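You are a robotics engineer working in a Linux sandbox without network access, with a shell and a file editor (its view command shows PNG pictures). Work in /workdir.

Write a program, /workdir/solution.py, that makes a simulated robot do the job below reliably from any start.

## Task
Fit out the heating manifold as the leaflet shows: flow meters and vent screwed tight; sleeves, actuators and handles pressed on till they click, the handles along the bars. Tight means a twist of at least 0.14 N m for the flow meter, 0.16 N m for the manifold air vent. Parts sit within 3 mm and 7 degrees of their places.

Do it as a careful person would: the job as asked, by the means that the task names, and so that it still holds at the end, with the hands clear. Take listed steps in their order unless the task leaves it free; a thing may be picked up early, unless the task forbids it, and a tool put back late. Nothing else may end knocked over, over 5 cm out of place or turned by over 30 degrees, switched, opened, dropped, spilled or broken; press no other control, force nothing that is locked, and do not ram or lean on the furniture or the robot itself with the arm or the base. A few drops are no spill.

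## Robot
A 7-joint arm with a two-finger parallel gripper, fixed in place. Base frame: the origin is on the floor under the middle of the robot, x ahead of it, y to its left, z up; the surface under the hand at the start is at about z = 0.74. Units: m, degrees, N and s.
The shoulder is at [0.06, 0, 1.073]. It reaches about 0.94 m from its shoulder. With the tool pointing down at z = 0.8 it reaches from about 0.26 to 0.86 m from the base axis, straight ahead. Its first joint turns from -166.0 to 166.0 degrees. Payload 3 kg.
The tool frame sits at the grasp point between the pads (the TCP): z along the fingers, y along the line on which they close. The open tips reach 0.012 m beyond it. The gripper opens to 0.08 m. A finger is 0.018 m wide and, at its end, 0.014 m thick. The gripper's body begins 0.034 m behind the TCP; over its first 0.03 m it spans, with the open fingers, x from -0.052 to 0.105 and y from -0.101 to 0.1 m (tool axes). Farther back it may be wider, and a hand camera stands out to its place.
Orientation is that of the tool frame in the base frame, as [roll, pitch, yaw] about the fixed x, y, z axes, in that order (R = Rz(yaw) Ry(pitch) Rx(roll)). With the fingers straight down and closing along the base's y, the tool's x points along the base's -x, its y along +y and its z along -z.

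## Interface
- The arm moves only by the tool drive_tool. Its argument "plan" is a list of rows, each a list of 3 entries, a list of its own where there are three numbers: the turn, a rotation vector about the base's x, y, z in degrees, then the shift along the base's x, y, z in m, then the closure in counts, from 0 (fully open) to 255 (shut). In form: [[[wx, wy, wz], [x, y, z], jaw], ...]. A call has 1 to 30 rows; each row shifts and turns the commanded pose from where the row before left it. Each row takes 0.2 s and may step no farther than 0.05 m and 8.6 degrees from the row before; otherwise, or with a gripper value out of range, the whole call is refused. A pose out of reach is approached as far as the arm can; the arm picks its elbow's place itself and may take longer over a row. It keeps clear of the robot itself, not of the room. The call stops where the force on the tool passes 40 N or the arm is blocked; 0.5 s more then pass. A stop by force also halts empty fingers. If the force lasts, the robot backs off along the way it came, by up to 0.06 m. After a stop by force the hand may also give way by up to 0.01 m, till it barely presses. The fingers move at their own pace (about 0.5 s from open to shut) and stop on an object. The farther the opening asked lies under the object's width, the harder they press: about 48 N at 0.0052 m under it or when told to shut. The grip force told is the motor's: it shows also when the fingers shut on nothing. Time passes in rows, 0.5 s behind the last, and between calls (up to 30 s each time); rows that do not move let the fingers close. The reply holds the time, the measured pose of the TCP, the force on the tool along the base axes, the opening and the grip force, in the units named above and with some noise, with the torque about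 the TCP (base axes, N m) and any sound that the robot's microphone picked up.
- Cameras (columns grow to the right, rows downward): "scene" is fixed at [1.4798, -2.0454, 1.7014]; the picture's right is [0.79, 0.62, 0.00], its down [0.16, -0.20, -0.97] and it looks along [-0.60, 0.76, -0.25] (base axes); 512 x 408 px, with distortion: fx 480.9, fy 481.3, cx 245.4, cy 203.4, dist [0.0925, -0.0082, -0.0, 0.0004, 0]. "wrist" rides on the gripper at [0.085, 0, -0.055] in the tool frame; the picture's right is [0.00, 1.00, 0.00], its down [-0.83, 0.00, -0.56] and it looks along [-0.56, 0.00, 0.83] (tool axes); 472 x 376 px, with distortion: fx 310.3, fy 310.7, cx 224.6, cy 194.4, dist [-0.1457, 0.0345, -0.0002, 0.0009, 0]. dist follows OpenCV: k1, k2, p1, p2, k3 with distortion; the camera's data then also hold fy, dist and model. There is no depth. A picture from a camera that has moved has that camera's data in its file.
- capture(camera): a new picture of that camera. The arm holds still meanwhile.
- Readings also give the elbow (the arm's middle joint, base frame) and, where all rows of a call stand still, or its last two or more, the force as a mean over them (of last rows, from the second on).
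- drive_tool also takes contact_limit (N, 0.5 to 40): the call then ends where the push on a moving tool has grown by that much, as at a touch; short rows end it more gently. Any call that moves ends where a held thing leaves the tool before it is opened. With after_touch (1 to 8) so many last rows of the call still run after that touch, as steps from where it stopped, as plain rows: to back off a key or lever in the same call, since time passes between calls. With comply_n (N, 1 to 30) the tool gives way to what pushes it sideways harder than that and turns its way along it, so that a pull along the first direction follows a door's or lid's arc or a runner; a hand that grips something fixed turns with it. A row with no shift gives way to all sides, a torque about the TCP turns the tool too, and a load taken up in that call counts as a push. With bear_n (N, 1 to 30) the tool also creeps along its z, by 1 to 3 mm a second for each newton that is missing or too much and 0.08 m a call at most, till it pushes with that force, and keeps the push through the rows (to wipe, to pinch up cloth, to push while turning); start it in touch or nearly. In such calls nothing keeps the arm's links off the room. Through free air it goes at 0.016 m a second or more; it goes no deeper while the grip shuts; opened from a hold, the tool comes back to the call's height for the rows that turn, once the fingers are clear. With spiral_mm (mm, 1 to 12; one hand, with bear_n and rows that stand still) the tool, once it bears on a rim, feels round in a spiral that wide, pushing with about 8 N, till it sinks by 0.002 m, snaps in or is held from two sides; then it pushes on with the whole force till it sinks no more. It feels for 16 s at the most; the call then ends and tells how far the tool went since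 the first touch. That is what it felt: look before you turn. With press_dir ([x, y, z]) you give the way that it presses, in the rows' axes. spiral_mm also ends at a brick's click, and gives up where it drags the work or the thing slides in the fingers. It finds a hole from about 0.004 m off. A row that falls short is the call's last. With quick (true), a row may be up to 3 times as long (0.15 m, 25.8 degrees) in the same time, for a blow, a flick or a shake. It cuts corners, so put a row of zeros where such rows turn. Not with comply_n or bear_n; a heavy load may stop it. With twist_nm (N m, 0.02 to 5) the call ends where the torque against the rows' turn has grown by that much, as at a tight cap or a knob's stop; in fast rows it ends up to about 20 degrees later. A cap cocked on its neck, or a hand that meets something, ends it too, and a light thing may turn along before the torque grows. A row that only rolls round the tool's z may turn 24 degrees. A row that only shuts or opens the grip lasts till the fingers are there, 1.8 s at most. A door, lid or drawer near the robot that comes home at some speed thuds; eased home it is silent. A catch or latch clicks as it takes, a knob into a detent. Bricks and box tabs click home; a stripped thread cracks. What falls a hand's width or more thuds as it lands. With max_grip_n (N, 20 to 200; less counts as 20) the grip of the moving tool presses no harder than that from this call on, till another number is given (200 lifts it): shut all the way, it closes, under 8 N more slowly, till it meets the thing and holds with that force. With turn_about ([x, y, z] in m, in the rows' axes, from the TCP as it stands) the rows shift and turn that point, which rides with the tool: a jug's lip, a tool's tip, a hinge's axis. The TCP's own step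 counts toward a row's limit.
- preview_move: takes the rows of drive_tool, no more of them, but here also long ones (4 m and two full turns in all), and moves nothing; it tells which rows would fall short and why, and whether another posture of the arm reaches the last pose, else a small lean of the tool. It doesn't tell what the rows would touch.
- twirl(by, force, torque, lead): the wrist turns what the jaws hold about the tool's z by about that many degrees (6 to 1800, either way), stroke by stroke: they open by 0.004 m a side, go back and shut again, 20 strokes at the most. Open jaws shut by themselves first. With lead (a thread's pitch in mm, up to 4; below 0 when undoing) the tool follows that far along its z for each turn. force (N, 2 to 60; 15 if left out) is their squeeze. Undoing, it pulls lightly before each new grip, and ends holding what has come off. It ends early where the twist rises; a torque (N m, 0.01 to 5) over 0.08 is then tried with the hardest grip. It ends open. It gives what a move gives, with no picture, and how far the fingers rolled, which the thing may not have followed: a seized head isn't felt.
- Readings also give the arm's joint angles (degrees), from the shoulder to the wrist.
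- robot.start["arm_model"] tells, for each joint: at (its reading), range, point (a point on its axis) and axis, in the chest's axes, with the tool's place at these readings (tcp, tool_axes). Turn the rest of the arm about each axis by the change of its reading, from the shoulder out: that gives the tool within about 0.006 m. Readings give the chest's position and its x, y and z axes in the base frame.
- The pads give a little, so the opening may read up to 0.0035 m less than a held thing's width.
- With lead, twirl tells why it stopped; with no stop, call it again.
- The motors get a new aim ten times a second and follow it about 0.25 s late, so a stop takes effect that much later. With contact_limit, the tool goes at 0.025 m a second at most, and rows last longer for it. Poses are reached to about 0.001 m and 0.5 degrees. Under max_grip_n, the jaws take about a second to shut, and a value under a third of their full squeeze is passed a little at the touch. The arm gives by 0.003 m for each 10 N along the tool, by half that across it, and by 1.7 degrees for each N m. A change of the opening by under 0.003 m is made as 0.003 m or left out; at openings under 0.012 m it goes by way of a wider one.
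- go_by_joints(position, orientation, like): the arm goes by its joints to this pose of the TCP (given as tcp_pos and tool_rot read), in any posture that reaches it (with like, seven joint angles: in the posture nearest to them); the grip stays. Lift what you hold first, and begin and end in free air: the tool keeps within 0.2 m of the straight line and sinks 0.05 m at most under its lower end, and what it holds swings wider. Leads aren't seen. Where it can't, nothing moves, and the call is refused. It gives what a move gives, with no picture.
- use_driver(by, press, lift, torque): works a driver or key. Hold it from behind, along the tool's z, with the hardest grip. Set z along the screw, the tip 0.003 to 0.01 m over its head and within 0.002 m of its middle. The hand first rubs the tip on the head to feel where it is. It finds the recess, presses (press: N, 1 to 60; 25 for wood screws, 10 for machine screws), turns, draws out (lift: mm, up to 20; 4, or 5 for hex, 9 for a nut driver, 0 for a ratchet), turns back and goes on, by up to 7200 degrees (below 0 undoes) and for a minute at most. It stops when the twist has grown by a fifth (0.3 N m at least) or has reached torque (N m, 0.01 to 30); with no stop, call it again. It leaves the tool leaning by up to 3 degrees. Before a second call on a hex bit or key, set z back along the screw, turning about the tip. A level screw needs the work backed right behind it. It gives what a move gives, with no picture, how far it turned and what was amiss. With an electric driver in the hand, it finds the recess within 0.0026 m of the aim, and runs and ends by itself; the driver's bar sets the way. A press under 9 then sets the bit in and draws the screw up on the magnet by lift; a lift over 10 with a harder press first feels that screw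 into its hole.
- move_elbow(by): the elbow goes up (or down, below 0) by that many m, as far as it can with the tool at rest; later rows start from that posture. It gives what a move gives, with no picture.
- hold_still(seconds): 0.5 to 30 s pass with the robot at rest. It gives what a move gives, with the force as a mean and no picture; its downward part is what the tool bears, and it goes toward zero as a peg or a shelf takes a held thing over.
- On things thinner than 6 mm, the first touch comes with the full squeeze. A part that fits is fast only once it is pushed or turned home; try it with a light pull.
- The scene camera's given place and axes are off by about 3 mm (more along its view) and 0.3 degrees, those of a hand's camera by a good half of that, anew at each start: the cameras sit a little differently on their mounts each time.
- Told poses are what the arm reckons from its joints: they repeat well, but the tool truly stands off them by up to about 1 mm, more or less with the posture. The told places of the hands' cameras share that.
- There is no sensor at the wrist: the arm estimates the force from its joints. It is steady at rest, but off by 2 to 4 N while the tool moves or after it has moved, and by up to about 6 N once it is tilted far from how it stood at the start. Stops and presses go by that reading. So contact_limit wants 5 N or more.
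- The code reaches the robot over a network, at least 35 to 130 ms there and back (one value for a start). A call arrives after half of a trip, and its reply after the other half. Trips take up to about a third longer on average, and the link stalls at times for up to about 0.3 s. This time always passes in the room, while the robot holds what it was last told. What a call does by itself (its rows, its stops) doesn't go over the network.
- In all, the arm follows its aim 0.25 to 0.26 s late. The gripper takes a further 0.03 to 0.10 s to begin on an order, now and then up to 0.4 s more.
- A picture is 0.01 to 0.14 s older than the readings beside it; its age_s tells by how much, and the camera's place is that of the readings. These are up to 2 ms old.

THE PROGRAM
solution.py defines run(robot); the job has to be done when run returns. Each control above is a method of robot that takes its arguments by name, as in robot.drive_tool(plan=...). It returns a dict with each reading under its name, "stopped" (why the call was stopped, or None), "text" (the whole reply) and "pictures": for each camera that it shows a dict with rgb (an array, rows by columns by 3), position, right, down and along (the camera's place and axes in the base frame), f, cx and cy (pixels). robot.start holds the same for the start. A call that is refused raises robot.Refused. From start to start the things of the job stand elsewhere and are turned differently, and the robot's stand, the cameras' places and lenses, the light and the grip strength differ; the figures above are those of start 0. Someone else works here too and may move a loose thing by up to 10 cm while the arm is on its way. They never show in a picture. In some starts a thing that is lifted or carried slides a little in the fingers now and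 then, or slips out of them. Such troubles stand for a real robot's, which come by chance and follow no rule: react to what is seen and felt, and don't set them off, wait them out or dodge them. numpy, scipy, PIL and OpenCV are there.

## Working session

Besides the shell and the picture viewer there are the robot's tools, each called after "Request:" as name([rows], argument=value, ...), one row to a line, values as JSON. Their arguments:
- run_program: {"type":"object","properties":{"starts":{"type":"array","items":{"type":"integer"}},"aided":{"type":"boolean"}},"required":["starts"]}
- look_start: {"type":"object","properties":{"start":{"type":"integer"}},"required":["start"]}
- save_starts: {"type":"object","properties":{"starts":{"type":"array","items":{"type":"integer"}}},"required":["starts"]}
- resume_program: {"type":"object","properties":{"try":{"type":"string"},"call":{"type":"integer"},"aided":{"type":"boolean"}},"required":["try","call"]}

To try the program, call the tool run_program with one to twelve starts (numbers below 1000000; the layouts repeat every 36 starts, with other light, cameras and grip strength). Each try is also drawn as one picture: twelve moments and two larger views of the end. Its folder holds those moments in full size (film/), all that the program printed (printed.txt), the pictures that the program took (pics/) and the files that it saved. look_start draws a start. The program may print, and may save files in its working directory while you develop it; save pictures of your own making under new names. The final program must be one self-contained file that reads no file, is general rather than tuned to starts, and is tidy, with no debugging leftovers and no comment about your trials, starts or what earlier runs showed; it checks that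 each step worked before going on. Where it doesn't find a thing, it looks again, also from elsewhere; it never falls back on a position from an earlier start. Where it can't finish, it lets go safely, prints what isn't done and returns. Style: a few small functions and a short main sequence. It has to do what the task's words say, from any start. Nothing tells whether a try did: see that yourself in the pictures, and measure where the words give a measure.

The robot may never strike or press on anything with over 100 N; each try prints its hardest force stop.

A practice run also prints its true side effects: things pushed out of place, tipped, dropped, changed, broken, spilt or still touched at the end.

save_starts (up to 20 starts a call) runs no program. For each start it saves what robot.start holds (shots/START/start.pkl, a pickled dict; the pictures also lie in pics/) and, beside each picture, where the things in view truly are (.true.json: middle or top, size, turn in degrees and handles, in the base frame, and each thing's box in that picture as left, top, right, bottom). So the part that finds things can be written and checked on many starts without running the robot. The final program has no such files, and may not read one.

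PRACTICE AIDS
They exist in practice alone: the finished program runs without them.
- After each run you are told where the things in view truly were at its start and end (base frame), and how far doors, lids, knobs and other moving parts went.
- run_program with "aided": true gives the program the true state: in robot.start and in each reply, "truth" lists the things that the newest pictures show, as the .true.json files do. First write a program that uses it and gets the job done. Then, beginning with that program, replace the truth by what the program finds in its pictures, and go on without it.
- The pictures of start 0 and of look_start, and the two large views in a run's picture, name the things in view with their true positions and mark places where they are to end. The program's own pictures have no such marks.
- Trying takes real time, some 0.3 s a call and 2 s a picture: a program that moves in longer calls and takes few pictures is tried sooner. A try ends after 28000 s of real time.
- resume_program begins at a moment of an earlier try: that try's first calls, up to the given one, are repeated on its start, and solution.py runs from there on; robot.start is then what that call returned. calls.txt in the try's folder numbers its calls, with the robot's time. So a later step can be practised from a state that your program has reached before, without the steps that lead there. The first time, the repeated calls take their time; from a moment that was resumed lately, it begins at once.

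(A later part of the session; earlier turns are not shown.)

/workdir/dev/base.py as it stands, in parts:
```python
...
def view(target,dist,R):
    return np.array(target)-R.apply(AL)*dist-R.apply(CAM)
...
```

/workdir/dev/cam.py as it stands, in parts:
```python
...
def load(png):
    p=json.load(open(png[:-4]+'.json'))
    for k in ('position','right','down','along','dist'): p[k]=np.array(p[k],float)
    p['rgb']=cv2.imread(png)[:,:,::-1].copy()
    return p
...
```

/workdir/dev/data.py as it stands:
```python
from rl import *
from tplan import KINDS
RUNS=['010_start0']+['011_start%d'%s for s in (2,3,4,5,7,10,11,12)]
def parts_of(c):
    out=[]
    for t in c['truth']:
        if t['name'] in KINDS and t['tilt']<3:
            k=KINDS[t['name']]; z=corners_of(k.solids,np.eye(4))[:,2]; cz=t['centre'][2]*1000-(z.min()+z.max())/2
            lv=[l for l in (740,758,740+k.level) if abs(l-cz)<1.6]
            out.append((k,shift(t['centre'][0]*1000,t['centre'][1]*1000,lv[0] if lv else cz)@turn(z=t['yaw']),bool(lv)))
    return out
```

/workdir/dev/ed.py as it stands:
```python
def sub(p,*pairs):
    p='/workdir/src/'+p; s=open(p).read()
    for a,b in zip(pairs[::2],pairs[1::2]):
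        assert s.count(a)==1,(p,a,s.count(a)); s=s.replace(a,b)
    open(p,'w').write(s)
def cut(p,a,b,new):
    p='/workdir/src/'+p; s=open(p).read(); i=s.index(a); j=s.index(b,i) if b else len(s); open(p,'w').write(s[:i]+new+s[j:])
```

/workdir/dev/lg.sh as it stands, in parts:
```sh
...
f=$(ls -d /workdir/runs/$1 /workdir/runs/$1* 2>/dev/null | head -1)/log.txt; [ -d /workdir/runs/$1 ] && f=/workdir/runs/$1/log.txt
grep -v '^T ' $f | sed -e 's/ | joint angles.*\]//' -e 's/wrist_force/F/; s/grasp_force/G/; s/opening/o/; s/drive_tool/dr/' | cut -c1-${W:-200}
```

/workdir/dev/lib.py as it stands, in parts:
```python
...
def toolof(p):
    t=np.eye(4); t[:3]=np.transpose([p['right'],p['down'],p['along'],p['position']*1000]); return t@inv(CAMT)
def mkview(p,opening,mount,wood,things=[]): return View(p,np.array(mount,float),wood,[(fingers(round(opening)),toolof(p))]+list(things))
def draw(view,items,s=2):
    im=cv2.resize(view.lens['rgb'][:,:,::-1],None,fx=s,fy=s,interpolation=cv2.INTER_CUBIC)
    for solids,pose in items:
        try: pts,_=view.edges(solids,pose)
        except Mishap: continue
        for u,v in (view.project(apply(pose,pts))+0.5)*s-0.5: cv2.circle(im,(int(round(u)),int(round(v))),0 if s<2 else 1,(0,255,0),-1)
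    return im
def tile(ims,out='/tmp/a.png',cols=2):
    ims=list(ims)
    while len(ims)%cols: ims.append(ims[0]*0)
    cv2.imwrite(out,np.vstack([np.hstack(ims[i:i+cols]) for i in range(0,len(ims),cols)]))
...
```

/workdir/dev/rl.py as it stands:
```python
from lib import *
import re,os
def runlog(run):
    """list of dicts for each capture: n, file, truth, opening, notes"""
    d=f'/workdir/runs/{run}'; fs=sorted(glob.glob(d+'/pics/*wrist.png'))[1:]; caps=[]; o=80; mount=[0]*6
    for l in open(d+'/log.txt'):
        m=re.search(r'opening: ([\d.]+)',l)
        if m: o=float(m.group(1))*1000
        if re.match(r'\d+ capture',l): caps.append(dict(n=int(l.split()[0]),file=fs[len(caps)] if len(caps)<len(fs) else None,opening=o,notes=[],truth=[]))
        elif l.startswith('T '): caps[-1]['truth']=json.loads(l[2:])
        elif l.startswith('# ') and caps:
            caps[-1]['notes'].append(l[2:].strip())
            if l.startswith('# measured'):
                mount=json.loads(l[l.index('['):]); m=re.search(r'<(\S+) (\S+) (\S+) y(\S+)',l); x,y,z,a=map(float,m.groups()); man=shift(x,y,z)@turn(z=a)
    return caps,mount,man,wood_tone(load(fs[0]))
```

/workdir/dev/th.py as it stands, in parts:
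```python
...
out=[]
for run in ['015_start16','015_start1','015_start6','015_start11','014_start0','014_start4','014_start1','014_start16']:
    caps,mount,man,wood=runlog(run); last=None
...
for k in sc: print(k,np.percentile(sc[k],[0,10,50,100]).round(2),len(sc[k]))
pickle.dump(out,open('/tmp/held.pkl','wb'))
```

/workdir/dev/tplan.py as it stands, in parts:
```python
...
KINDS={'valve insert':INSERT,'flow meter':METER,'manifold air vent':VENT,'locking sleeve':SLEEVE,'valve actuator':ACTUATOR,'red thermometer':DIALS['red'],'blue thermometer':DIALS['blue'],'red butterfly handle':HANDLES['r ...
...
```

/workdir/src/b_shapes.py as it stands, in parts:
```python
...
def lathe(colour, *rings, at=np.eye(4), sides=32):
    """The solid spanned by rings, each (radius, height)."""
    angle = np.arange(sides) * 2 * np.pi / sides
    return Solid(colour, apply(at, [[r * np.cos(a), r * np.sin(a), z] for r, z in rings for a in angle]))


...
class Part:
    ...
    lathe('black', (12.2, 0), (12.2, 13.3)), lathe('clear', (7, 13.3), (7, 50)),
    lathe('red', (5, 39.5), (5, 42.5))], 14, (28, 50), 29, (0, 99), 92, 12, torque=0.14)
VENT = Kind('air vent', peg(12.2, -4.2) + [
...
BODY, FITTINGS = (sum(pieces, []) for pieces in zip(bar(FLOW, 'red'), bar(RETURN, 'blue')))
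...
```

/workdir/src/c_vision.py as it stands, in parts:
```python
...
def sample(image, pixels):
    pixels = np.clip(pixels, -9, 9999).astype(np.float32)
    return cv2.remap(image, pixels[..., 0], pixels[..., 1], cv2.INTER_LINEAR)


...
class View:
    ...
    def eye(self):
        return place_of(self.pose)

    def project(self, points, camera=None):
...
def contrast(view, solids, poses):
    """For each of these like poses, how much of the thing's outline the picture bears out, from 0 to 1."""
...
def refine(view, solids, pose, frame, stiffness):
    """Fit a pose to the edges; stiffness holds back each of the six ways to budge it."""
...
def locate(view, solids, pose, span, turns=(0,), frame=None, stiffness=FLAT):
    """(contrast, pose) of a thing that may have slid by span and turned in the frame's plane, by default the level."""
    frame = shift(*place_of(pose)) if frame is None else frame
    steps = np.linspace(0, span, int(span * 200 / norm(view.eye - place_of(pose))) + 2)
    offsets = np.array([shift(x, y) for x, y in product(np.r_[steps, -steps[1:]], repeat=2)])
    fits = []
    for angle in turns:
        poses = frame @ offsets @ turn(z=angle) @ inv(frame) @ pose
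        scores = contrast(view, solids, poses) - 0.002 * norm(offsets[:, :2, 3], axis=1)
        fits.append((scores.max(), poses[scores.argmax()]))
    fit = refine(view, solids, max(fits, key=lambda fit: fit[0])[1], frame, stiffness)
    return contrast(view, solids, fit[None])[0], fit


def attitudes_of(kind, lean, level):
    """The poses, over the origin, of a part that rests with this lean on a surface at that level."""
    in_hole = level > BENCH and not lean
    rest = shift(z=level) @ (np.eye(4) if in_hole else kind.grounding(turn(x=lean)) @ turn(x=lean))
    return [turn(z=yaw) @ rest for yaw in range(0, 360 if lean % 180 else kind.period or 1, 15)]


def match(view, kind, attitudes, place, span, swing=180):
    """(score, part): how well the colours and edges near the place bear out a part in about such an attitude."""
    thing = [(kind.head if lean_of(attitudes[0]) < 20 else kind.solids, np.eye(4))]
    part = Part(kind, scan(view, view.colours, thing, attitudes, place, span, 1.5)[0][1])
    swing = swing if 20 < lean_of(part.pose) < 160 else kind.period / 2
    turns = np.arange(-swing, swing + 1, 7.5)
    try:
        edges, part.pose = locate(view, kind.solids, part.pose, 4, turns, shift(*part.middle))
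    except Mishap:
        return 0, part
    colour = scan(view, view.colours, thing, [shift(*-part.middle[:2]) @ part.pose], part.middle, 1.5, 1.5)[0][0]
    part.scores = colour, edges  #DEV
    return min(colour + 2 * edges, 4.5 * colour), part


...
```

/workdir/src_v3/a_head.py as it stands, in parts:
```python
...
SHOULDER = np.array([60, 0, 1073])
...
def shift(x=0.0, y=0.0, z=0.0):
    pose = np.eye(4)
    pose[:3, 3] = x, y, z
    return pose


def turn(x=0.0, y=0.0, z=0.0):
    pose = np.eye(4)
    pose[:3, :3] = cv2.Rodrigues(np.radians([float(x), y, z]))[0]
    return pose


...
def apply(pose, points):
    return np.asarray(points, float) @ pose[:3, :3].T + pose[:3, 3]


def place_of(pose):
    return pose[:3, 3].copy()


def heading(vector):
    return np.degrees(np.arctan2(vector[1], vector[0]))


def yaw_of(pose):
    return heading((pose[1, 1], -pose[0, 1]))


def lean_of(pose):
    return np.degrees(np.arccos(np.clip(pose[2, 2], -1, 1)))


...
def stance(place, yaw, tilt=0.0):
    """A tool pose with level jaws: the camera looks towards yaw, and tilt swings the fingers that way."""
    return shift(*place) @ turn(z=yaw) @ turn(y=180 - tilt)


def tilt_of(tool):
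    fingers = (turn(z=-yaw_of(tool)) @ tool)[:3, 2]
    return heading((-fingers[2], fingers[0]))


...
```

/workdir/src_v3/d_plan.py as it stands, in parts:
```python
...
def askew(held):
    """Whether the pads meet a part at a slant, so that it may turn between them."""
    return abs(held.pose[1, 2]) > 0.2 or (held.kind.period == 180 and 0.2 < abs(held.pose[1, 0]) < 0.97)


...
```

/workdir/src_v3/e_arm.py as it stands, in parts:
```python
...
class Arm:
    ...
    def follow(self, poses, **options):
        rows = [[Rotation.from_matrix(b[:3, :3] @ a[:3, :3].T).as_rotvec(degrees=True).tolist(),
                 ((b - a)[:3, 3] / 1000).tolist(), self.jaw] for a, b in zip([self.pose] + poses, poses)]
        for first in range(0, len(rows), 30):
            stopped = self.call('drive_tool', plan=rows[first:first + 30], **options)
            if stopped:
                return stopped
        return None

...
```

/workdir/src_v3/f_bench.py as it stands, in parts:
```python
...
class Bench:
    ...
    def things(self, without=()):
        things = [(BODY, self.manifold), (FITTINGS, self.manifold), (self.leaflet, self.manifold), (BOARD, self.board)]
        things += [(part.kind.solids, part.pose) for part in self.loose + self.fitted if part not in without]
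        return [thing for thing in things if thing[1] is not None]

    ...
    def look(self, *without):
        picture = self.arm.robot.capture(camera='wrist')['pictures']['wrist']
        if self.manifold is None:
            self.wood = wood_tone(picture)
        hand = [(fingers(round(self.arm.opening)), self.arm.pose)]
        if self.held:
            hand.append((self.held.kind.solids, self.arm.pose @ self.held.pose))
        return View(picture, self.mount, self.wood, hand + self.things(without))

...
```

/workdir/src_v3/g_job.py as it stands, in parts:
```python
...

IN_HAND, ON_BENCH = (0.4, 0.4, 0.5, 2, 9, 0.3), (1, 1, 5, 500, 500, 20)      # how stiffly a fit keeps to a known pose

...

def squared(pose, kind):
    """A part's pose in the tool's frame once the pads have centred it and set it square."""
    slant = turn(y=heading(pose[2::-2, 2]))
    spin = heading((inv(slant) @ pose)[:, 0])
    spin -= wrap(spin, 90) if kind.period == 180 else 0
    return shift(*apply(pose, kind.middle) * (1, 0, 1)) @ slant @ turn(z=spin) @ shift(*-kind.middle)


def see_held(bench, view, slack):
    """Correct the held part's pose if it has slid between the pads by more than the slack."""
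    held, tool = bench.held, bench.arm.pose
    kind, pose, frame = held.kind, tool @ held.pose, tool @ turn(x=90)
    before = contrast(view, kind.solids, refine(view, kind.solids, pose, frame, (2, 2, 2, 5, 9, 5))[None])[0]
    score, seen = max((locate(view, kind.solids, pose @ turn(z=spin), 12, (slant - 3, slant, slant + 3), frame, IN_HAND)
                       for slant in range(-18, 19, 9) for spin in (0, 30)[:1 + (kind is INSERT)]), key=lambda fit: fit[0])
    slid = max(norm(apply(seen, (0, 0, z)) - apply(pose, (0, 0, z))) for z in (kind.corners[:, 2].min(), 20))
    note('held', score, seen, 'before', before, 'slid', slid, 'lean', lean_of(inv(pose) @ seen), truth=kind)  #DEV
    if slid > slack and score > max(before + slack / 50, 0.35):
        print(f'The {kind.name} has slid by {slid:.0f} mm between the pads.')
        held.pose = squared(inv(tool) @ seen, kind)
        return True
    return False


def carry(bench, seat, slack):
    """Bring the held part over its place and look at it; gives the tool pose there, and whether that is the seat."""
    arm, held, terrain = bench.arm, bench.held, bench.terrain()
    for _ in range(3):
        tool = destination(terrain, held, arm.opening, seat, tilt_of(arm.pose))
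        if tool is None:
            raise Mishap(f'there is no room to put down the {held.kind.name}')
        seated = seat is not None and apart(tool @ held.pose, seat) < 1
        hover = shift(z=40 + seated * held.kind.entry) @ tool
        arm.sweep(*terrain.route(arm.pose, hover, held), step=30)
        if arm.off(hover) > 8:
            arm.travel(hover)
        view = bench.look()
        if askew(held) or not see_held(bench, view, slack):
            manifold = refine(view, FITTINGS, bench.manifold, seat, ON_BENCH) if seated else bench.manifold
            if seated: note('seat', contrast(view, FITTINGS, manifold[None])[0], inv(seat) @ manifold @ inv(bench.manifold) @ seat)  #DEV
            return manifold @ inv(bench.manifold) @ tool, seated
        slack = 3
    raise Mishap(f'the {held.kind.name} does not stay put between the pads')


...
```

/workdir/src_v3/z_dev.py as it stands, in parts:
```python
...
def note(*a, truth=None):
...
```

View /tmp/a.png

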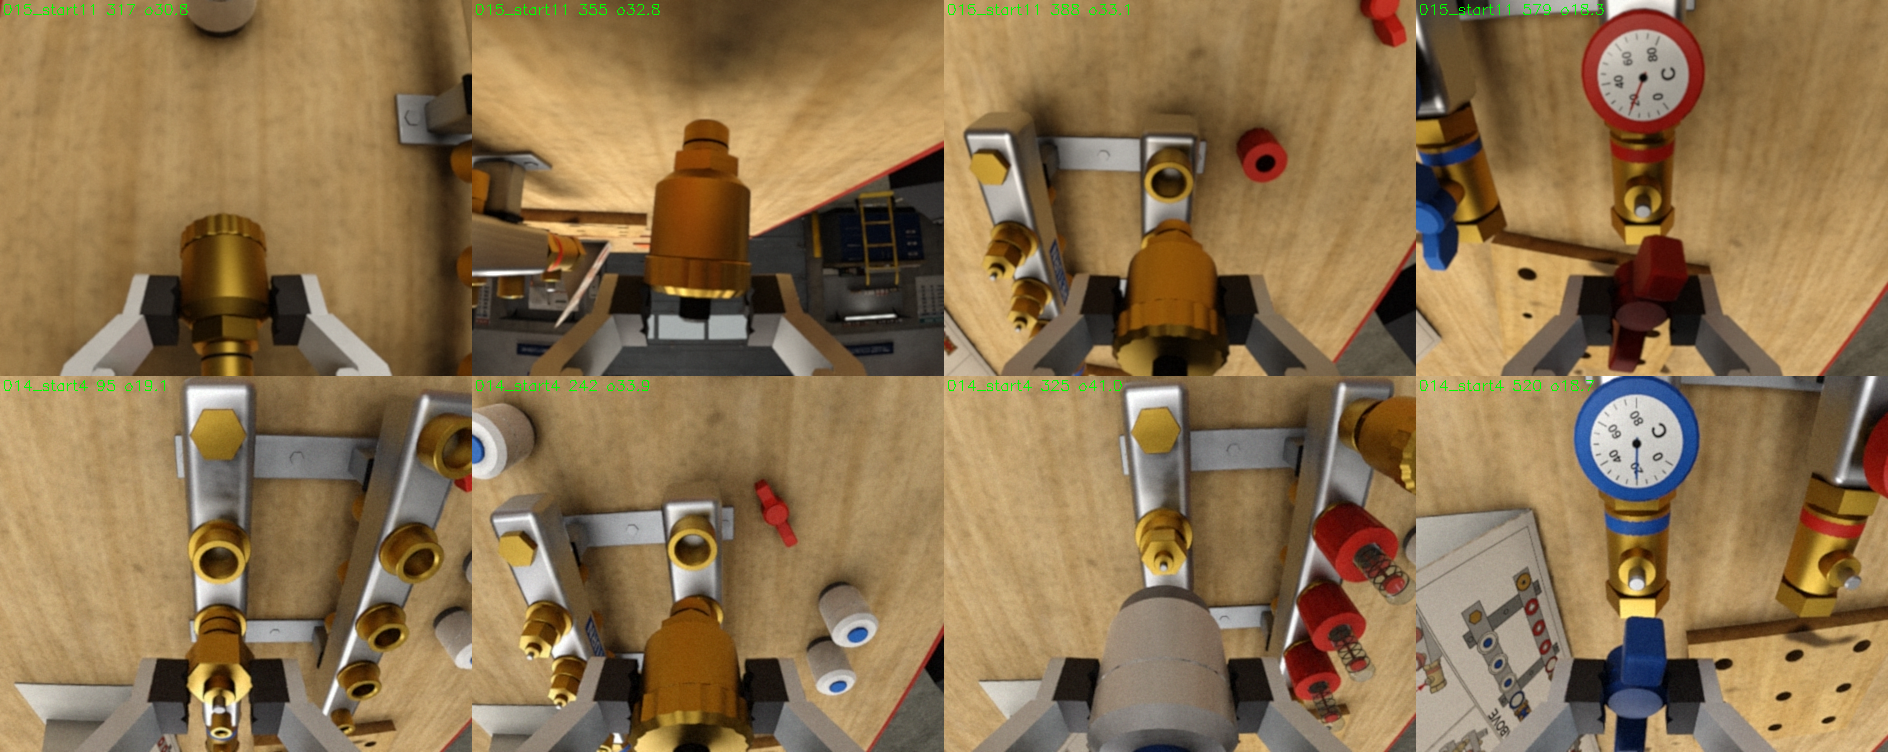

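```bash
cd /workdir; grep -v '^T ' runs/015_start11/log.txt | sed -e 's/wrist_force/F/; s/grasp_force/G/; s/opening/o/; s/drive_tool/dr/; s/the force on the tool changed by as much as was asked.*/TOUCH/' | awk '$1==326,$1==360' | grep -v "^# ident" | cut -c1-260
```

```text
326 dr {'plan': 6} t=911.9 p=[411.3, 222.3, 970.5] r=[-179.8, -49.8, -43.2] F: [-2.1, -1.7, -0.2] | o: 0.0519 | G: 0.0 | joint angles: [52.8, -8.7, -3.6, 149.8, -61.1, 61.5, -45.4]
327 dr {'plan': 4} t=913.3 p=[410.9, 222.7, 824.4] r=[-179.8, -50.0, -42.9] F: [-1.4, -1.4, 1.4] | o: 0.0519 | G: 0.0 | joint angles: [54.8, 15.5, -7.4, 145.8, -73.5, 50.8, -24.4]
328 capture
# exposure 1
# plan air vent 167.78 <412.3 220.9 756.8 y136.9 l140> -40.00 52
329 dr {'plan': 6} t=922.1 p=[412.7, 219.8, 970.3] r=[179.9, -40.1, -43.1] F: [-0.3, -1.6, 0.1] | o: 0.0519 | G: 0.0 | joint angles: [53.1, -11.6, -8.3, 150.6, -54.6, 54.7, -53.5]
330 dr {'plan': 4} t=923.4 p=[411.4, 221.3, 821.1] r=[180.0, -40.2, -43.2] F: [-1.4, -0.8, 1.0] | o: 0.0519 | G: 0.1 | joint angles: [50.5, 13.2, -8.3, 147.3, -70.7, 40.9, -30.5]
331 dr {'plan': 2} t=924.4 p=[413.1, 220.7, 802.2] r=[180.0, -39.7, -43.1] F: [-0.6, -0.8, 0.3] | o: 0.0519 | G: 0.0 | joint angles: [53.5, 16.8, -11.9, 146.1, -72.1, 38.3, -28.3]
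332 dr {'plan': 1} t=925.1 p=[412.1, 221.5, 802.2] r=[179.9, -40.2, -43.1] F: [-0.3, -1.3, 0.3] | o: 0.0519 | G: 0.1 | joint angles: [53.7, 16.9, -11.7, 146.1, -72.1, 38.8, -28.0]
333 dr {'plan': 1} t=925.9 p=[412.6, 220.8, 801.2] r=[179.9, -39.8, -42.7] F: [0.6, -1.2, 0.3] | o: 0.0519 | G: 0.0 | joint angles: [53.5, 17.0, -11.9, 146.1, -72.6, 38.2, -28.1]
334 dr {'plan': 12, 'contact_limit': 7} t=928.9 p=[412.3, 220.9, 757.4] r=[179.9, -39.9, -43.3] F: [-0.7, -1.4, 1.9] | o: 0.0519 | G: 0.1 | joint angles: [53.4, 25.3, -11.8, 142.5, -76.5, 35.9, -21.3]
335 dr {'plan': 1, 'max_grip_n': 45} t=930.3 p=[412.2, 220.8, 757.5] r=[179.9, -39.9, -43.3] F: [-0.8, -1.5, 1.9] | mean force: [-0.8, -1.53, 1.94] | o: 0.0335 | G: 43.7 | joint angles: [53.4, 25.3, -11.8, 142.5, -76.5, 35.9, -21.4]
336 dr {'plan': 3} t=931.5 p=[412.1, 220.4, 777.1] r=[179.9, -39.8, -43.3] F: [0.0, -0.9, -1.0] | o: 0.0335 | G: 44.4 | joint angles: [53.1, 21.6, -11.5, 144.2, -74.6, 37.0, -24.3]
337 dr {'plan': 19} t=935.9 p=[410.7, 226.0, 823.6] r=[-179.6, 42.6, -44.7] F: [1.5, 1.4, -0.9] | o: 0.0335 | G: 43.5 | joint angles: [36.9, 18.9, -16.5, 137.7, 52.8, 59.5, -157.2]
338 capture
# held 0.55 <411.9 225.5 791.9 y-135.6 l6.6> before 0.53 slid 1.68 lean 1.12 | err [-1.9, -0.1, -1.0] yaw 95.0 tilt 5
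339 dr {'plan': 2} t=938.7 p=[410.9, 224.7, 803.4] r=[179.7, 43.6, -45.2] F: [-0.2, 1.0, -2.0] | o: 0.0335 | G: 44.3 | joint angles: [35.8, 22.6, -15.6, 136.3, 54.4, 59.7, -159.3]
340 dr {'plan': 1} t=939.5 p=[410.1, 226.5, 804.2] r=[-179.6, 43.0, -44.8] F: [-0.1, 0.6, -0.8] | o: 0.0335 | G: 44.5 | joint angles: [36.1, 22.2, -15.5, 136.7, 54.7, 58.8, -159.4]
341 dr {'plan': 1} t=940.2 p=[411.0, 225.2, 804.2] r=[179.8, 43.0, -45.1] F: [0.3, 1.3, 3.6] | o: 0.0331 | G: 41.1 | joint angles: [36.1, 22.3, -15.6, 136.4, 54.3, 59.2, -159.0]
342 dr {'plan': 1} t=941.1 p=[410.9, 225.3, 804.2] r=[179.9, 42.9, -45.0] F: [0.2, -0.8, 3.2] | o: 0.0328 | G: 40.1 | joint angles: [36.1, 22.3, -15.5, 136.5, 54.2, 59.0, -159.0]
343 dr {'plan': 6, 'contact_limit': 7} t=942.0 p=[410.8, 224.9, 804.2] r=[179.8, 43.0, -44.7] F: [-1.0, -1.1, 1.5] | o: 0.0328 | G: 40.1 | joint angles: [35.8, 22.4, -15.4, 136.4, 53.9, 59.2, -159.1] | stopped in row 2: TOUCH
# RETRY something is under the air vent
344 dr {'plan': 3} t=943.2 p=[410.2, 225.6, 823.9] r=[180.0, 43.0, -44.6] F: [0.6, -0.3, -1.6] | o: 0.0328 | G: 39.8 | joint angles: [36.0, 19.1, -15.8, 137.4, 52.0, 60.1, -156.9]
345 dr {'plan': 1} t=943.9 p=[410.5, 224.8, 849.4] r=[179.9, 43.0, -44.6] F: [0.3, 0.8, -1.2] | o: 0.0328 | G: 40.0 | joint angles: [36.0, 15.0, -16.4, 138.4, 49.4, 61.7, -154.0]
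346 dr {'plan': 7} t=946.0 p=[411.4, 225.6, 823.8] r=[-179.9, 43.0, -45.1] F: [0.8, 0.8, -1.0] | o: 0.0328 | G: 40.5 | joint angles: [34.6, 18.9, -14.5, 137.5, 52.0, 59.6, -156.6]
347 capture
# RETRY out of sight
348 dr {'plan': 3} t=949.0 p=[410.9, 225.5, 843.8] r=[180.0, 42.9, -45.1] F: [1.1, 0.3, -1.7] | o: 0.0328 | G: 39.6 | joint angles: [34.7, 15.7, -14.9, 138.4, 50.1, 60.7, -154.3]
349 dr {'plan': 1} t=949.7 p=[411.1, 225.1, 869.0] r=[-180.0, 43.4, -45.1] F: [0.7, 0.6, -0.4] | o: 0.0328 | G: 39.7 | joint angles: [34.4, 12.0, -15.3, 138.9, 47.8, 62.9, -151.6]
350 dr {'plan': 6} t=951.5 p=[411.4, 226.6, 823.5] r=[-179.9, 43.0, -44.9] F: [0.0, 0.8, -0.4] | o: 0.0328 | G: 40.1 | joint angles: [36.2, 19.1, -15.9, 137.4, 52.5, 59.9, -156.9]
351 capture
# RETRY out of sight
352 dr {'plan': 3} t=954.5 p=[410.6, 226.6, 843.5] r=[179.9, 42.9, -45.0] F: [0.5, 0.4, -0.8] | o: 0.0328 | G: 40.2 | joint angles: [36.2, 15.9, -16.3, 138.3, 50.4, 61.0, -154.4]
353 dr {'plan': 1} t=955.3 p=[410.9, 226.6, 869.0] r=[-180.0, 42.9, -45.0] F: [1.1, 1.4, -0.7] | o: 0.0328 | G: 39.6 | joint angles: [36.2, 11.9, -16.7, 139.0, 47.9, 62.6, -151.4]
354 dr {'plan': 6} t=957.1 p=[411.3, 225.8, 822.5] r=[-179.9, 43.4, -44.9] F: [0.8, 0.8, -1.2] | o: 0.0328 | G: 40.1 | joint angles: [34.6, 19.3, -14.6, 137.3, 52.3, 60.0, -157.0]
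355 capture
# held 0.24 <412.0 224.5 778.4 y-134.9 l11.7> before 0.14 slid 13.76 lean 7.04 | err [-1.9, 2.4, 6.2] yaw 98.0 tilt 4
356 dr {'plan': 2} t=960.1 p=[410.1, 224.9, 804.6] r=[-179.9, 42.8, -45.0] F: [0.7, -0.3, -0.9] | o: 0.0328 | G: 39.9 | joint angles: [36.4, 22.1, -15.9, 136.8, 54.5, 58.9, -159.2]
357 dr {'plan': 1} t=960.8 p=[411.1, 225.9, 803.9] r=[-180.0, 43.4, -44.5] F: [0.8, 0.6, 0.2] | o: 0.0328 | G: 39.7 | joint angles: [36.1, 22.6, -15.7, 136.1, 54.2, 59.7, -159.4]
358 dr {'plan': 1} t=961.6 p=[410.7, 225.7, 803.9] r=[-179.7, 42.9, -44.8] F: [0.6, 2.1, 3.2] | o: 0.0328 | G: 40.7 | joint angles: [36.2, 22.2, -15.7, 136.7, 54.7, 58.9, -159.4]
359 dr {'plan': 6, 'contact_limit': 7} t=962.6 p=[410.7, 225.5, 803.9] r=[-180.0, 42.8, -45.0] F: [0.0, 0.9, 0.5] | o: 0.0328 | G: 40.1 | joint angles: [36.2, 22.2, -15.6, 136.6, 54.4, 58.8, -159.1] | stopped in row 2: TOUCH
# RETRY something is under the air vent
360 dr {'plan': 3} t=963.7 p=[409.4, 225.7, 824.3] r=[-180.0, 42.9, -45.0] F: [0.4, 0.8, -1.4] | o: 0.0328 | G: 40.1 | joint angles: [36.3, 18.8, -16.1, 137.8, 52.4, 59.8, -156.9]
```

```bash
cd /workdir/dev && python3 - <<'E'
from ed import *
sub('b_shapes.py',"lathe('red', (5, 39.5), (5, 42.5))]","lathe('red', (4.4, 40), (4.4, 42.5))]")
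cut('c_vision.py',"    fits = []\n    for angle in turns:","def attitudes_of","""    fits = []
    try:
        for angle in turns:
            poses = frame @ offsets @ turn(z=angle) @ inv(frame) @ pose
            scores = contrast(view, solids, poses) - 0.002 * norm(offsets[:, :2, 3], axis=1)
            fits.append((scores.max(), poses[scores.argmax()]))
        fit = refine(view, solids, max(fits, key=lambda fit: fit[0])[1], frame, stiffness)
        return contrast(view, solids, fit[None])[0], fit
    except Mishap:
        return 0, pose


""")
sub('c_vision.py',"""    try:
        edges, part.pose = locate(view, kind.solids, part.pose, 4, turns, shift(*part.middle))
    except Mishap:
        return 0, part
""","""    edges, part.pose = locate(view, kind.solids, part.pose, 4, turns, shift(*part.middle))
""")
sub('f_bench.py',"""        if self.held:
            hand.append((self.held.kind.solids, self.arm.pose @ self.held.pose))
""","")
sub('d_plan.py',"0.2 < abs(held.pose[1, 0]) < 0.97","0.5 < abs(held.pose[1, 0]) < 0.97")
cut('g_job.py',"def squared(","def carry(",'''def squared(pose, kind):
    """A part's pose in the tool's frame once the pads have centred it and set its axis square to them."""
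    slant = turn(y=heading(pose[2::-2, 2]))
    spin = turn(z=heading((inv(slant) @ pose)[:, 0]))
    return shift(*apply(pose, kind.middle) * (1, 0, 1)) @ slant @ spin @ shift(*-kind.middle)


def find_held(view, kind, pose, frame):
    """(contrast, pose) of a held part: looked for near where it should be and, if nothing fits there, widely."""
    spins, fits = {0: [0], 60: [0, 30], 180: range(-24, 25, 8)}[kind.period], []
    for span, swing, doubt in ((8, 9, 0), (22, 45, 0.06)):
        for slant, spin in product(range(-swing, swing + 1, 9), spins):
            turns = slant + np.array([-3, 0, 3])
            score, seen = locate(view, kind.solids, pose @ turn(z=spin), span, turns, frame, IN_HAND)
            fits.append((score - doubt, seen))
        if max(score for score, _ in fits) > 0.48:
            break
    return max(fits, key=lambda fit: fit[0])


def see_held(bench, view, slack):
    """Correct the held part's pose if it has slid or turned between the pads by more than the slack."""
    held, tool = bench.held, bench.arm.pose
    kind, pose, frame = held.kind, tool @ held.pose, tool @ turn(x=90)
    before = locate(view, kind.solids, pose, 0, frame=frame, stiffness=(2, 2, 2, 5, 9, 5))[0]
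    score, seen = find_held(view, kind, pose, frame)
    marks = [(0, 0, kind.corners[:, 2].min()), (0, 0, 20), (80 * (kind.period == 180), 0, 0)]
    slid = norm(apply(seen, marks) - apply(pose, marks), axis=1).max()
    note('held', score, seen, 'before', before, 'slid', slid, 'lean', lean_of(inv(pose) @ seen), truth=kind)  #DEV
    if slid > slack and score > max(before + slack / 50, 0.3):
        print(f'The {kind.name} has shifted between the pads.')
        held.pose = squared(inv(tool) @ seen, kind)
        return True
    return False


''')
sub('g_job.py',"(0.4, 0.4, 0.5, 2, 9, 0.3)","(0.4, 0.4, 0.5, 2, 1, 0.3)","""            manifold = refine(view, FITTINGS""","""            view.things.append((held.kind.solids, arm.pose @ held.pose))
            manifold = refine(view, FITTINGS""")
E
cat > th2.py <<'E'
from data import *
import pickle,types
K={k.name:k for k in KINDS.values()}
out=pickle.load(open('/tmp/held.pkl','rb')); sel=sys.argv[1]; ims=[]
for i,(run,c,k,n,mount,wood,man) in enumerate(out):
    kind=K[k]; w=n.split(); s0=float(w[1]); sl=float(w[w.index('slid')+1])
    if not ({'bad':s0<0.5 or sl>3,'handle':kind.period==180 and s0>0.5,'rest':s0>=0.5 and sl<=3 and i%4==0}[sel]): continue
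    p=load(c['file']); tool=toolof(p); v=mkview(p,c['opening'],mount,wood,[(BODY,man),(FITTINGS,man)])
    m=re.search(r'<(\S+) (\S+) (\S+) y(\S+) l(\S+)>',n); x,y,z,a,l=map(float,m.groups())
    tl=tilt_of(tool)
    if abs(tl)<3: pose=tool@shift(0,0,kind.grip)@turn(y=180)@turn(z=180*0)
    elif tl>0: pose=tool@turn(y=tl-5)@turn(y=180)@shift(z=-kind.grip)
    else: pose=stance(place_of(tool),yaw_of(tool),0)@turn(y=-88)@shift(z=-kind.grip)
    if abs(tl)>3: print('lean',lean_of(pose))
    b=types.SimpleNamespace(held=Part(kind,inv(tool)@pose),arm=types.SimpleNamespace(pose=tool)); t0=time.time()
    import io,contextlib
    with contextlib.redirect_stdout(io.StringIO()): r=see_held(b,v,3)
    _,s,seen,_,bef,_,slid,_,lean=LOG[-1]
    t=min(c['truth'],key=lambda t:norm(np.array(t['centre'])*1000-apply(seen,kind.middle)))
    print(run,c['n'],k,'%.2f bef %.2f slid %.1f lean %.0f'%(s,bef,slid,lean),r,'err',(apply(seen,kind.middle)-np.array(t['centre'])*1000).round(1),'tilt %.0f/%s'%(lean_of(seen),t['tilt']),'yaw %.1f/%s'%(heading(seen[:,0]),t['yaw']) if kind.period==180 else '','%.0fs'%(time.time()-t0),flush=True)
    ims.append(draw(v,[(kind.solids,seen)],1))
tile(ims[:12],cols=4)
E
python3 th2.py handle & python3 th2.py bad > /tmp/bad.txt; wait; cat /tmp/bad.txt
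```

```text
015_start1 437 blue handle 0.71 bef 0.70 slid 2.0 lean 1 False err [-0.2 -0.7  0.3] tilt 1/0 yaw 89.3/89.0 2s
015_start1 459 red handle 0.67 bef 0.67 slid 1.7 lean 1 False err [ 0.6 -1.   0.5] tilt 1/0 yaw 89.5/-90.0 2s
015_start6 424 blue handle 0.65 bef 0.65 slid 2.7 lean 1 False err [ 0.6 -1.3  0.8] tilt 2/0 yaw 135.6/-45.0 2s
015_start6 442 red handle 0.66 bef 0.67 slid 2.5 lean 2 False err [ 0.9 -1.   1.2] tilt 2/0 yaw 135.7/136.0 2s
015_start11 561 blue handle 0.63 bef 0.62 slid 0.9 lean 0 False err [-0.1 -0.6 -0.6] tilt 1/1 yaw 135.5/-44.0 2s
014_start0 430 blue handle 0.67 bef 0.67 slid 1.5 lean 1 False err [ 0.7 -0.9  0.7] tilt 1/0 yaw 134.7/-45.0 2s
015_start1 336 actuator 0.47 bef 0.47 slid 1.0 lean 0 False err [-0.2  0.3 -1.4] tilt 0/0  5s
015_start6 226 flow meter 0.56 bef 0.53 slid 3.2 lean 2 False err [ 0.6 -0.3  1.1] tilt 2/0  0s
015_start11 114 valve insert 0.53 bef 0.53 slid 1.3 lean 0 False err [ 0.4 -1.4  0.5] tilt 0/0  1s
lean 92.0
015_start11 317 air vent 0.23 bef 0.06 slid 42.1 lean 36 False err [-6.4  6.9 -9.2] tilt 56/126  11s
lean 4.9784756652501185
015_start11 355 air vent 0.28 bef 0.16 slid 22.6 lean 6 False err [-1.9  2.2 -2. ] tilt 1/4  10s
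015_start11 388 air vent 0.44 bef 0.21 slid 2.1 lean 1 False err [-0.5 -0.5 -0.2] tilt 1/2  6s
015_start11 579 red handle 0.52 bef 0.30 slid 21.8 lean 0 True err [-1.   0.2 -1.2] tilt 1/0 yaw 118.9/119.0 2s
014_start0 235 air vent 0.48 bef 0.28 slid 2.1 lean 1 False err [ 0.1 -0.3  0.2] tilt 1/1  5s
014_start4 95 valve insert 0.57 bef 0.24 slid 3.4 lean 0 True err [-0.6  0.2  0.4] tilt 0/0  1s
014_start4 187 flow meter 0.59 bef 0.57 slid 3.9 lean 4 False err [-2.1  2.  -1.8] tilt 4/0  0s
014_start4 242 air vent 0.43 bef 0.34 slid 1.0 lean 1 False err [ 0.1 -0.1  0.1] tilt 1/1  6s
014_start4 325 actuator 0.42 bef 0.40 slid 1.7 lean 0 False err [-0.9  0.3 -1.1] tilt 1/0  5s
014_start4 347 actuator 0.46 bef 0.46 slid 0.6 lean 1 False err [-0.2 -0.1 -1.3] tilt 1/0  5s
014_start4 520 blue handle 0.64 bef 0.37 slid 8.2 lean 1 True err [-0.2  0.2  0.3] tilt 1/0 yaw 128.9/129.0 2s
```

View /tmp/a.png

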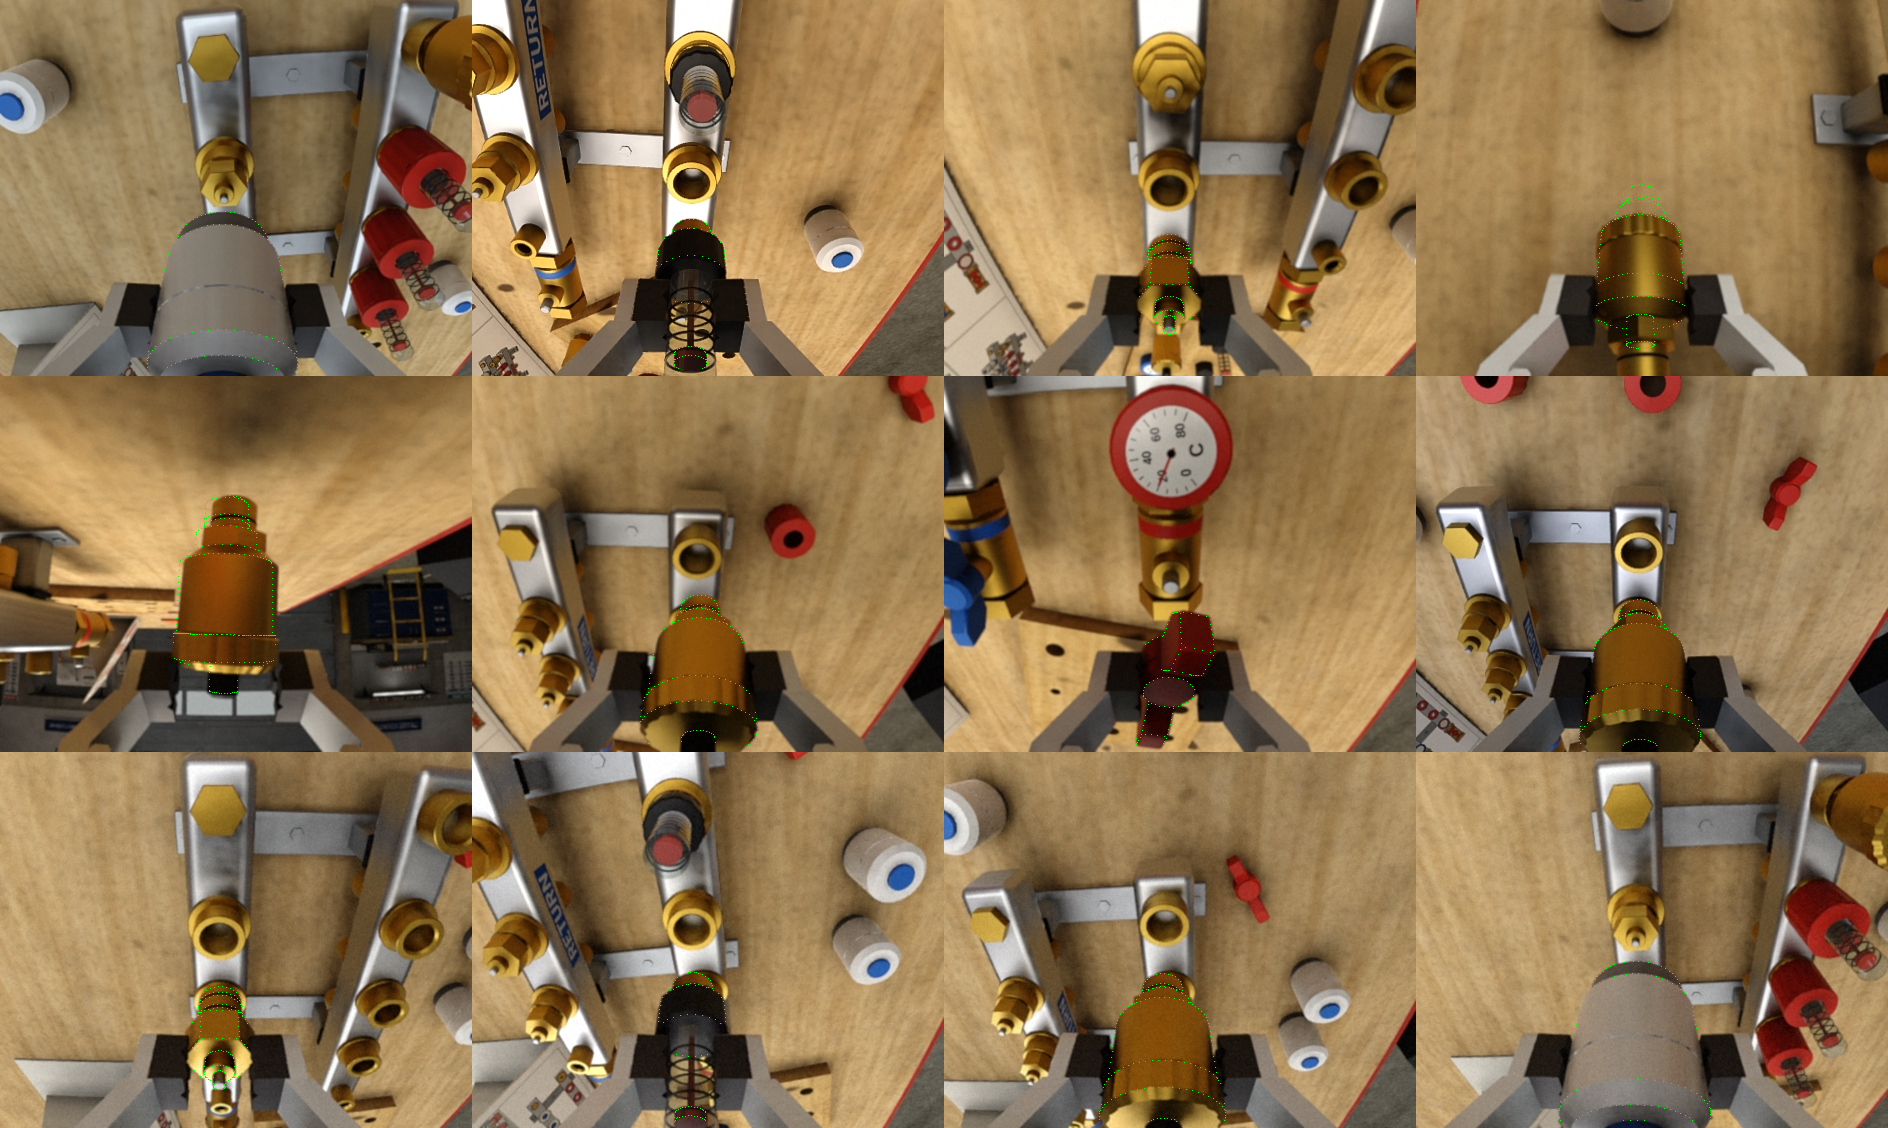

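```bash
cd /workdir/dev && sed -i 's/@turn(y=-88)@shift(z=-kind.grip)/@turn(y=88)@shift(z=-kind.grip)/' th2.py && python3 - <<'E'
from ed import *
sub('g_job.py',"max(before + slack / 50, 0.3)","max(before + slack / 50, 0.25)")
E
python3 th2.py rest > /tmp/rest.txt & python3 th2.py bad | grep vent; wait; awk '{print $3,$4,$5,$6,$7,$8,$9,$10,$11,$12}' /tmp/rest.txt | tr '\n' ';'
python3 - <<'E'
from data import *
import pickle
# ranges of parts in the manifold frame
P=[]
for d in sorted(glob.glob('/workdir/shots/*')):
    s=int(os.path.basename(d))
    if s%36>19: continue
    T={}
    for f in glob.glob(d+'/pics/*.true.json'):
        j=json.load(open(f)); j=j if isinstance(j,list) else j.get('things',j)
        for t in j: T[t['name'],tuple(np.round(t['centre'],2))]=t
    if s==0: print({k[0] for k in T})
E
```

```text
015_start11 317 air vent 0.28 bef 0.06 slid 20.6 lean 34 True err [ 1.4 -1.  -0.3] tilt 126/126  5s
015_start11 355 air vent 0.28 bef 0.16 slid 22.6 lean 6 True err [-1.9  2.2 -2. ] tilt 1/4  10s
015_start11 388 air vent 0.44 bef 0.21 slid 2.1 lean 1 False err [-0.5 -0.5 -0.2] tilt 1/2  6s
014_start0 235 air vent 0.48 bef 0.28 slid 2.1 lean 1 False err [ 0.1 -0.3  0.2] tilt 1/1  6s
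014_start4 242 air vent 0.43 bef 0.34 slid 1.0 lean 1 False err [ 0.1 -0.1  0.1] tilt 1/1  6s
valve insert 0.56 bef 0.52 slid 1.5 lean 3 False;flow meter 0.59 bef 0.41 slid 2.1 lean 4 False;valve insert 0.63 bef 0.64 slid 1.0 lean 1 False;flow meter 0.60 bef 0.51 slid 1.5 lean 2 False;sleeve 0.84 bef 0.83 slid 1.9 lean 0 False err;actuator 0.52 bef 0.52 slid 0.6 lean 0 False err;red handle 0.67 bef 0.67 slid 1.7 lean 1 False;flow meter 0.53 bef 0.47 slid 1.3 lean 1 False;sleeve 0.80 bef 0.79 slid 1.3 lean 0 False err;         ;actuator 0.24 bef 0.10 slid 50.2 lean 37 False err;blue handle 0.65 bef 0.65 slid 2.7 lean 1 False;valve insert 0.53 bef 0.53 slid 1.1 lean 1 False;flow meter 0.55 bef 0.49 slid 2.5 lean 2 False;actuator 0.57 bef 0.56 slid 1.4 lean 0 False err;red thermometer 0.80 bef 0.22 slid 2.5 lean 0 False;valve insert 0.65 bef 0.65 slid 0.5 lean 1 False;flow meter 0.52 bef 0.50 slid 1.0 lean 0 False;sleeve 0.74 bef 0.74 slid 0.8 lean 0 False err;actuator 0.55 bef 0.19 slid 3.7 lean 1 True err;         ;red handle 0.36 bef 0.19 slid 17.4 lean 6 True;valve insert 0.62 bef 0.23 slid 3.3 lean 0 True;sleeve 0.81 bef 0.12 slid 2.7 lean 0 False err;actuator 0.49 bef 0.49 slid 1.5 lean 0 False err;         ;sleeve 0.50 bef 0.02 slid 6.5 lean 8 True err;valve insert 0.62 bef 0.63 slid 0.6 lean 1 False;         ;actuator 0.22 bef 0.07 slid 30.4 lean 24 False err;{'red thermometer', 'manifold air vent', 'valve insert', 'flow meter', 'blue thermometer', 'red butterfly handle', 'valve actuator', 'locking sleeve'}
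```

```bash
cd /workdir/dev && python3 - <<'E'
from data import *
ims=[]
for run in ('015_start16','015_start1','015_start6','014_start0'):
    caps,mount,man,wood=runlog(run)
    x,y=np.meshgrid(np.arange(-1000,800,4.0),np.arange(500,-500,-4.0)); pts=apply(man,np.dstack([x,y,0*x]))
    acc=np.zeros(x.shape+(3,)); best=np.full(x.shape,1e9)
    for c in caps:
        if not c['file']: continue
        v=mkview(load(c['file']),c['opening'],mount,wood)
        if v.eye[2]<1000: continue
        uv=v.project(pts); loc=apply(inv(v.pose),pts)
        ok=(uv[...,0]>2)&(uv[...,0]<469)&(uv[...,1]>2)&(uv[...,1]<280)&(loc[...,2]>0)&(np.abs(loc[...,:2]/loc[...,2:]).max(axis=2)<1)
        d=norm(pts-v.eye,axis=2); u=ok&(d<best); best[u]=d[u]; acc[u]=sample(v.lens['rgb'],uv)[u]
    im=np.uint8(acc[:,:,::-1]).copy()
    for gx in range(-1000,800,200): cv2.putText(im,str(gx),((gx+1000)//4,245),0,0.3,(0,255,0),1); cv2.line(im,((gx+1000)//4,230),((gx+1000)//4,236),(0,255,0))
    s=apply(inv(man),SHOULDER); cv2.circle(im,(int((s[0]+1000)/4),int((500-s[1])/4)),int(850/4),(255,0,0),1)
    ims.append(cv2.resize(im,None,fx=1.6,fy=1.6))
tile(ims,'/tmp/b.png')
E
```

```text
(no output)
```

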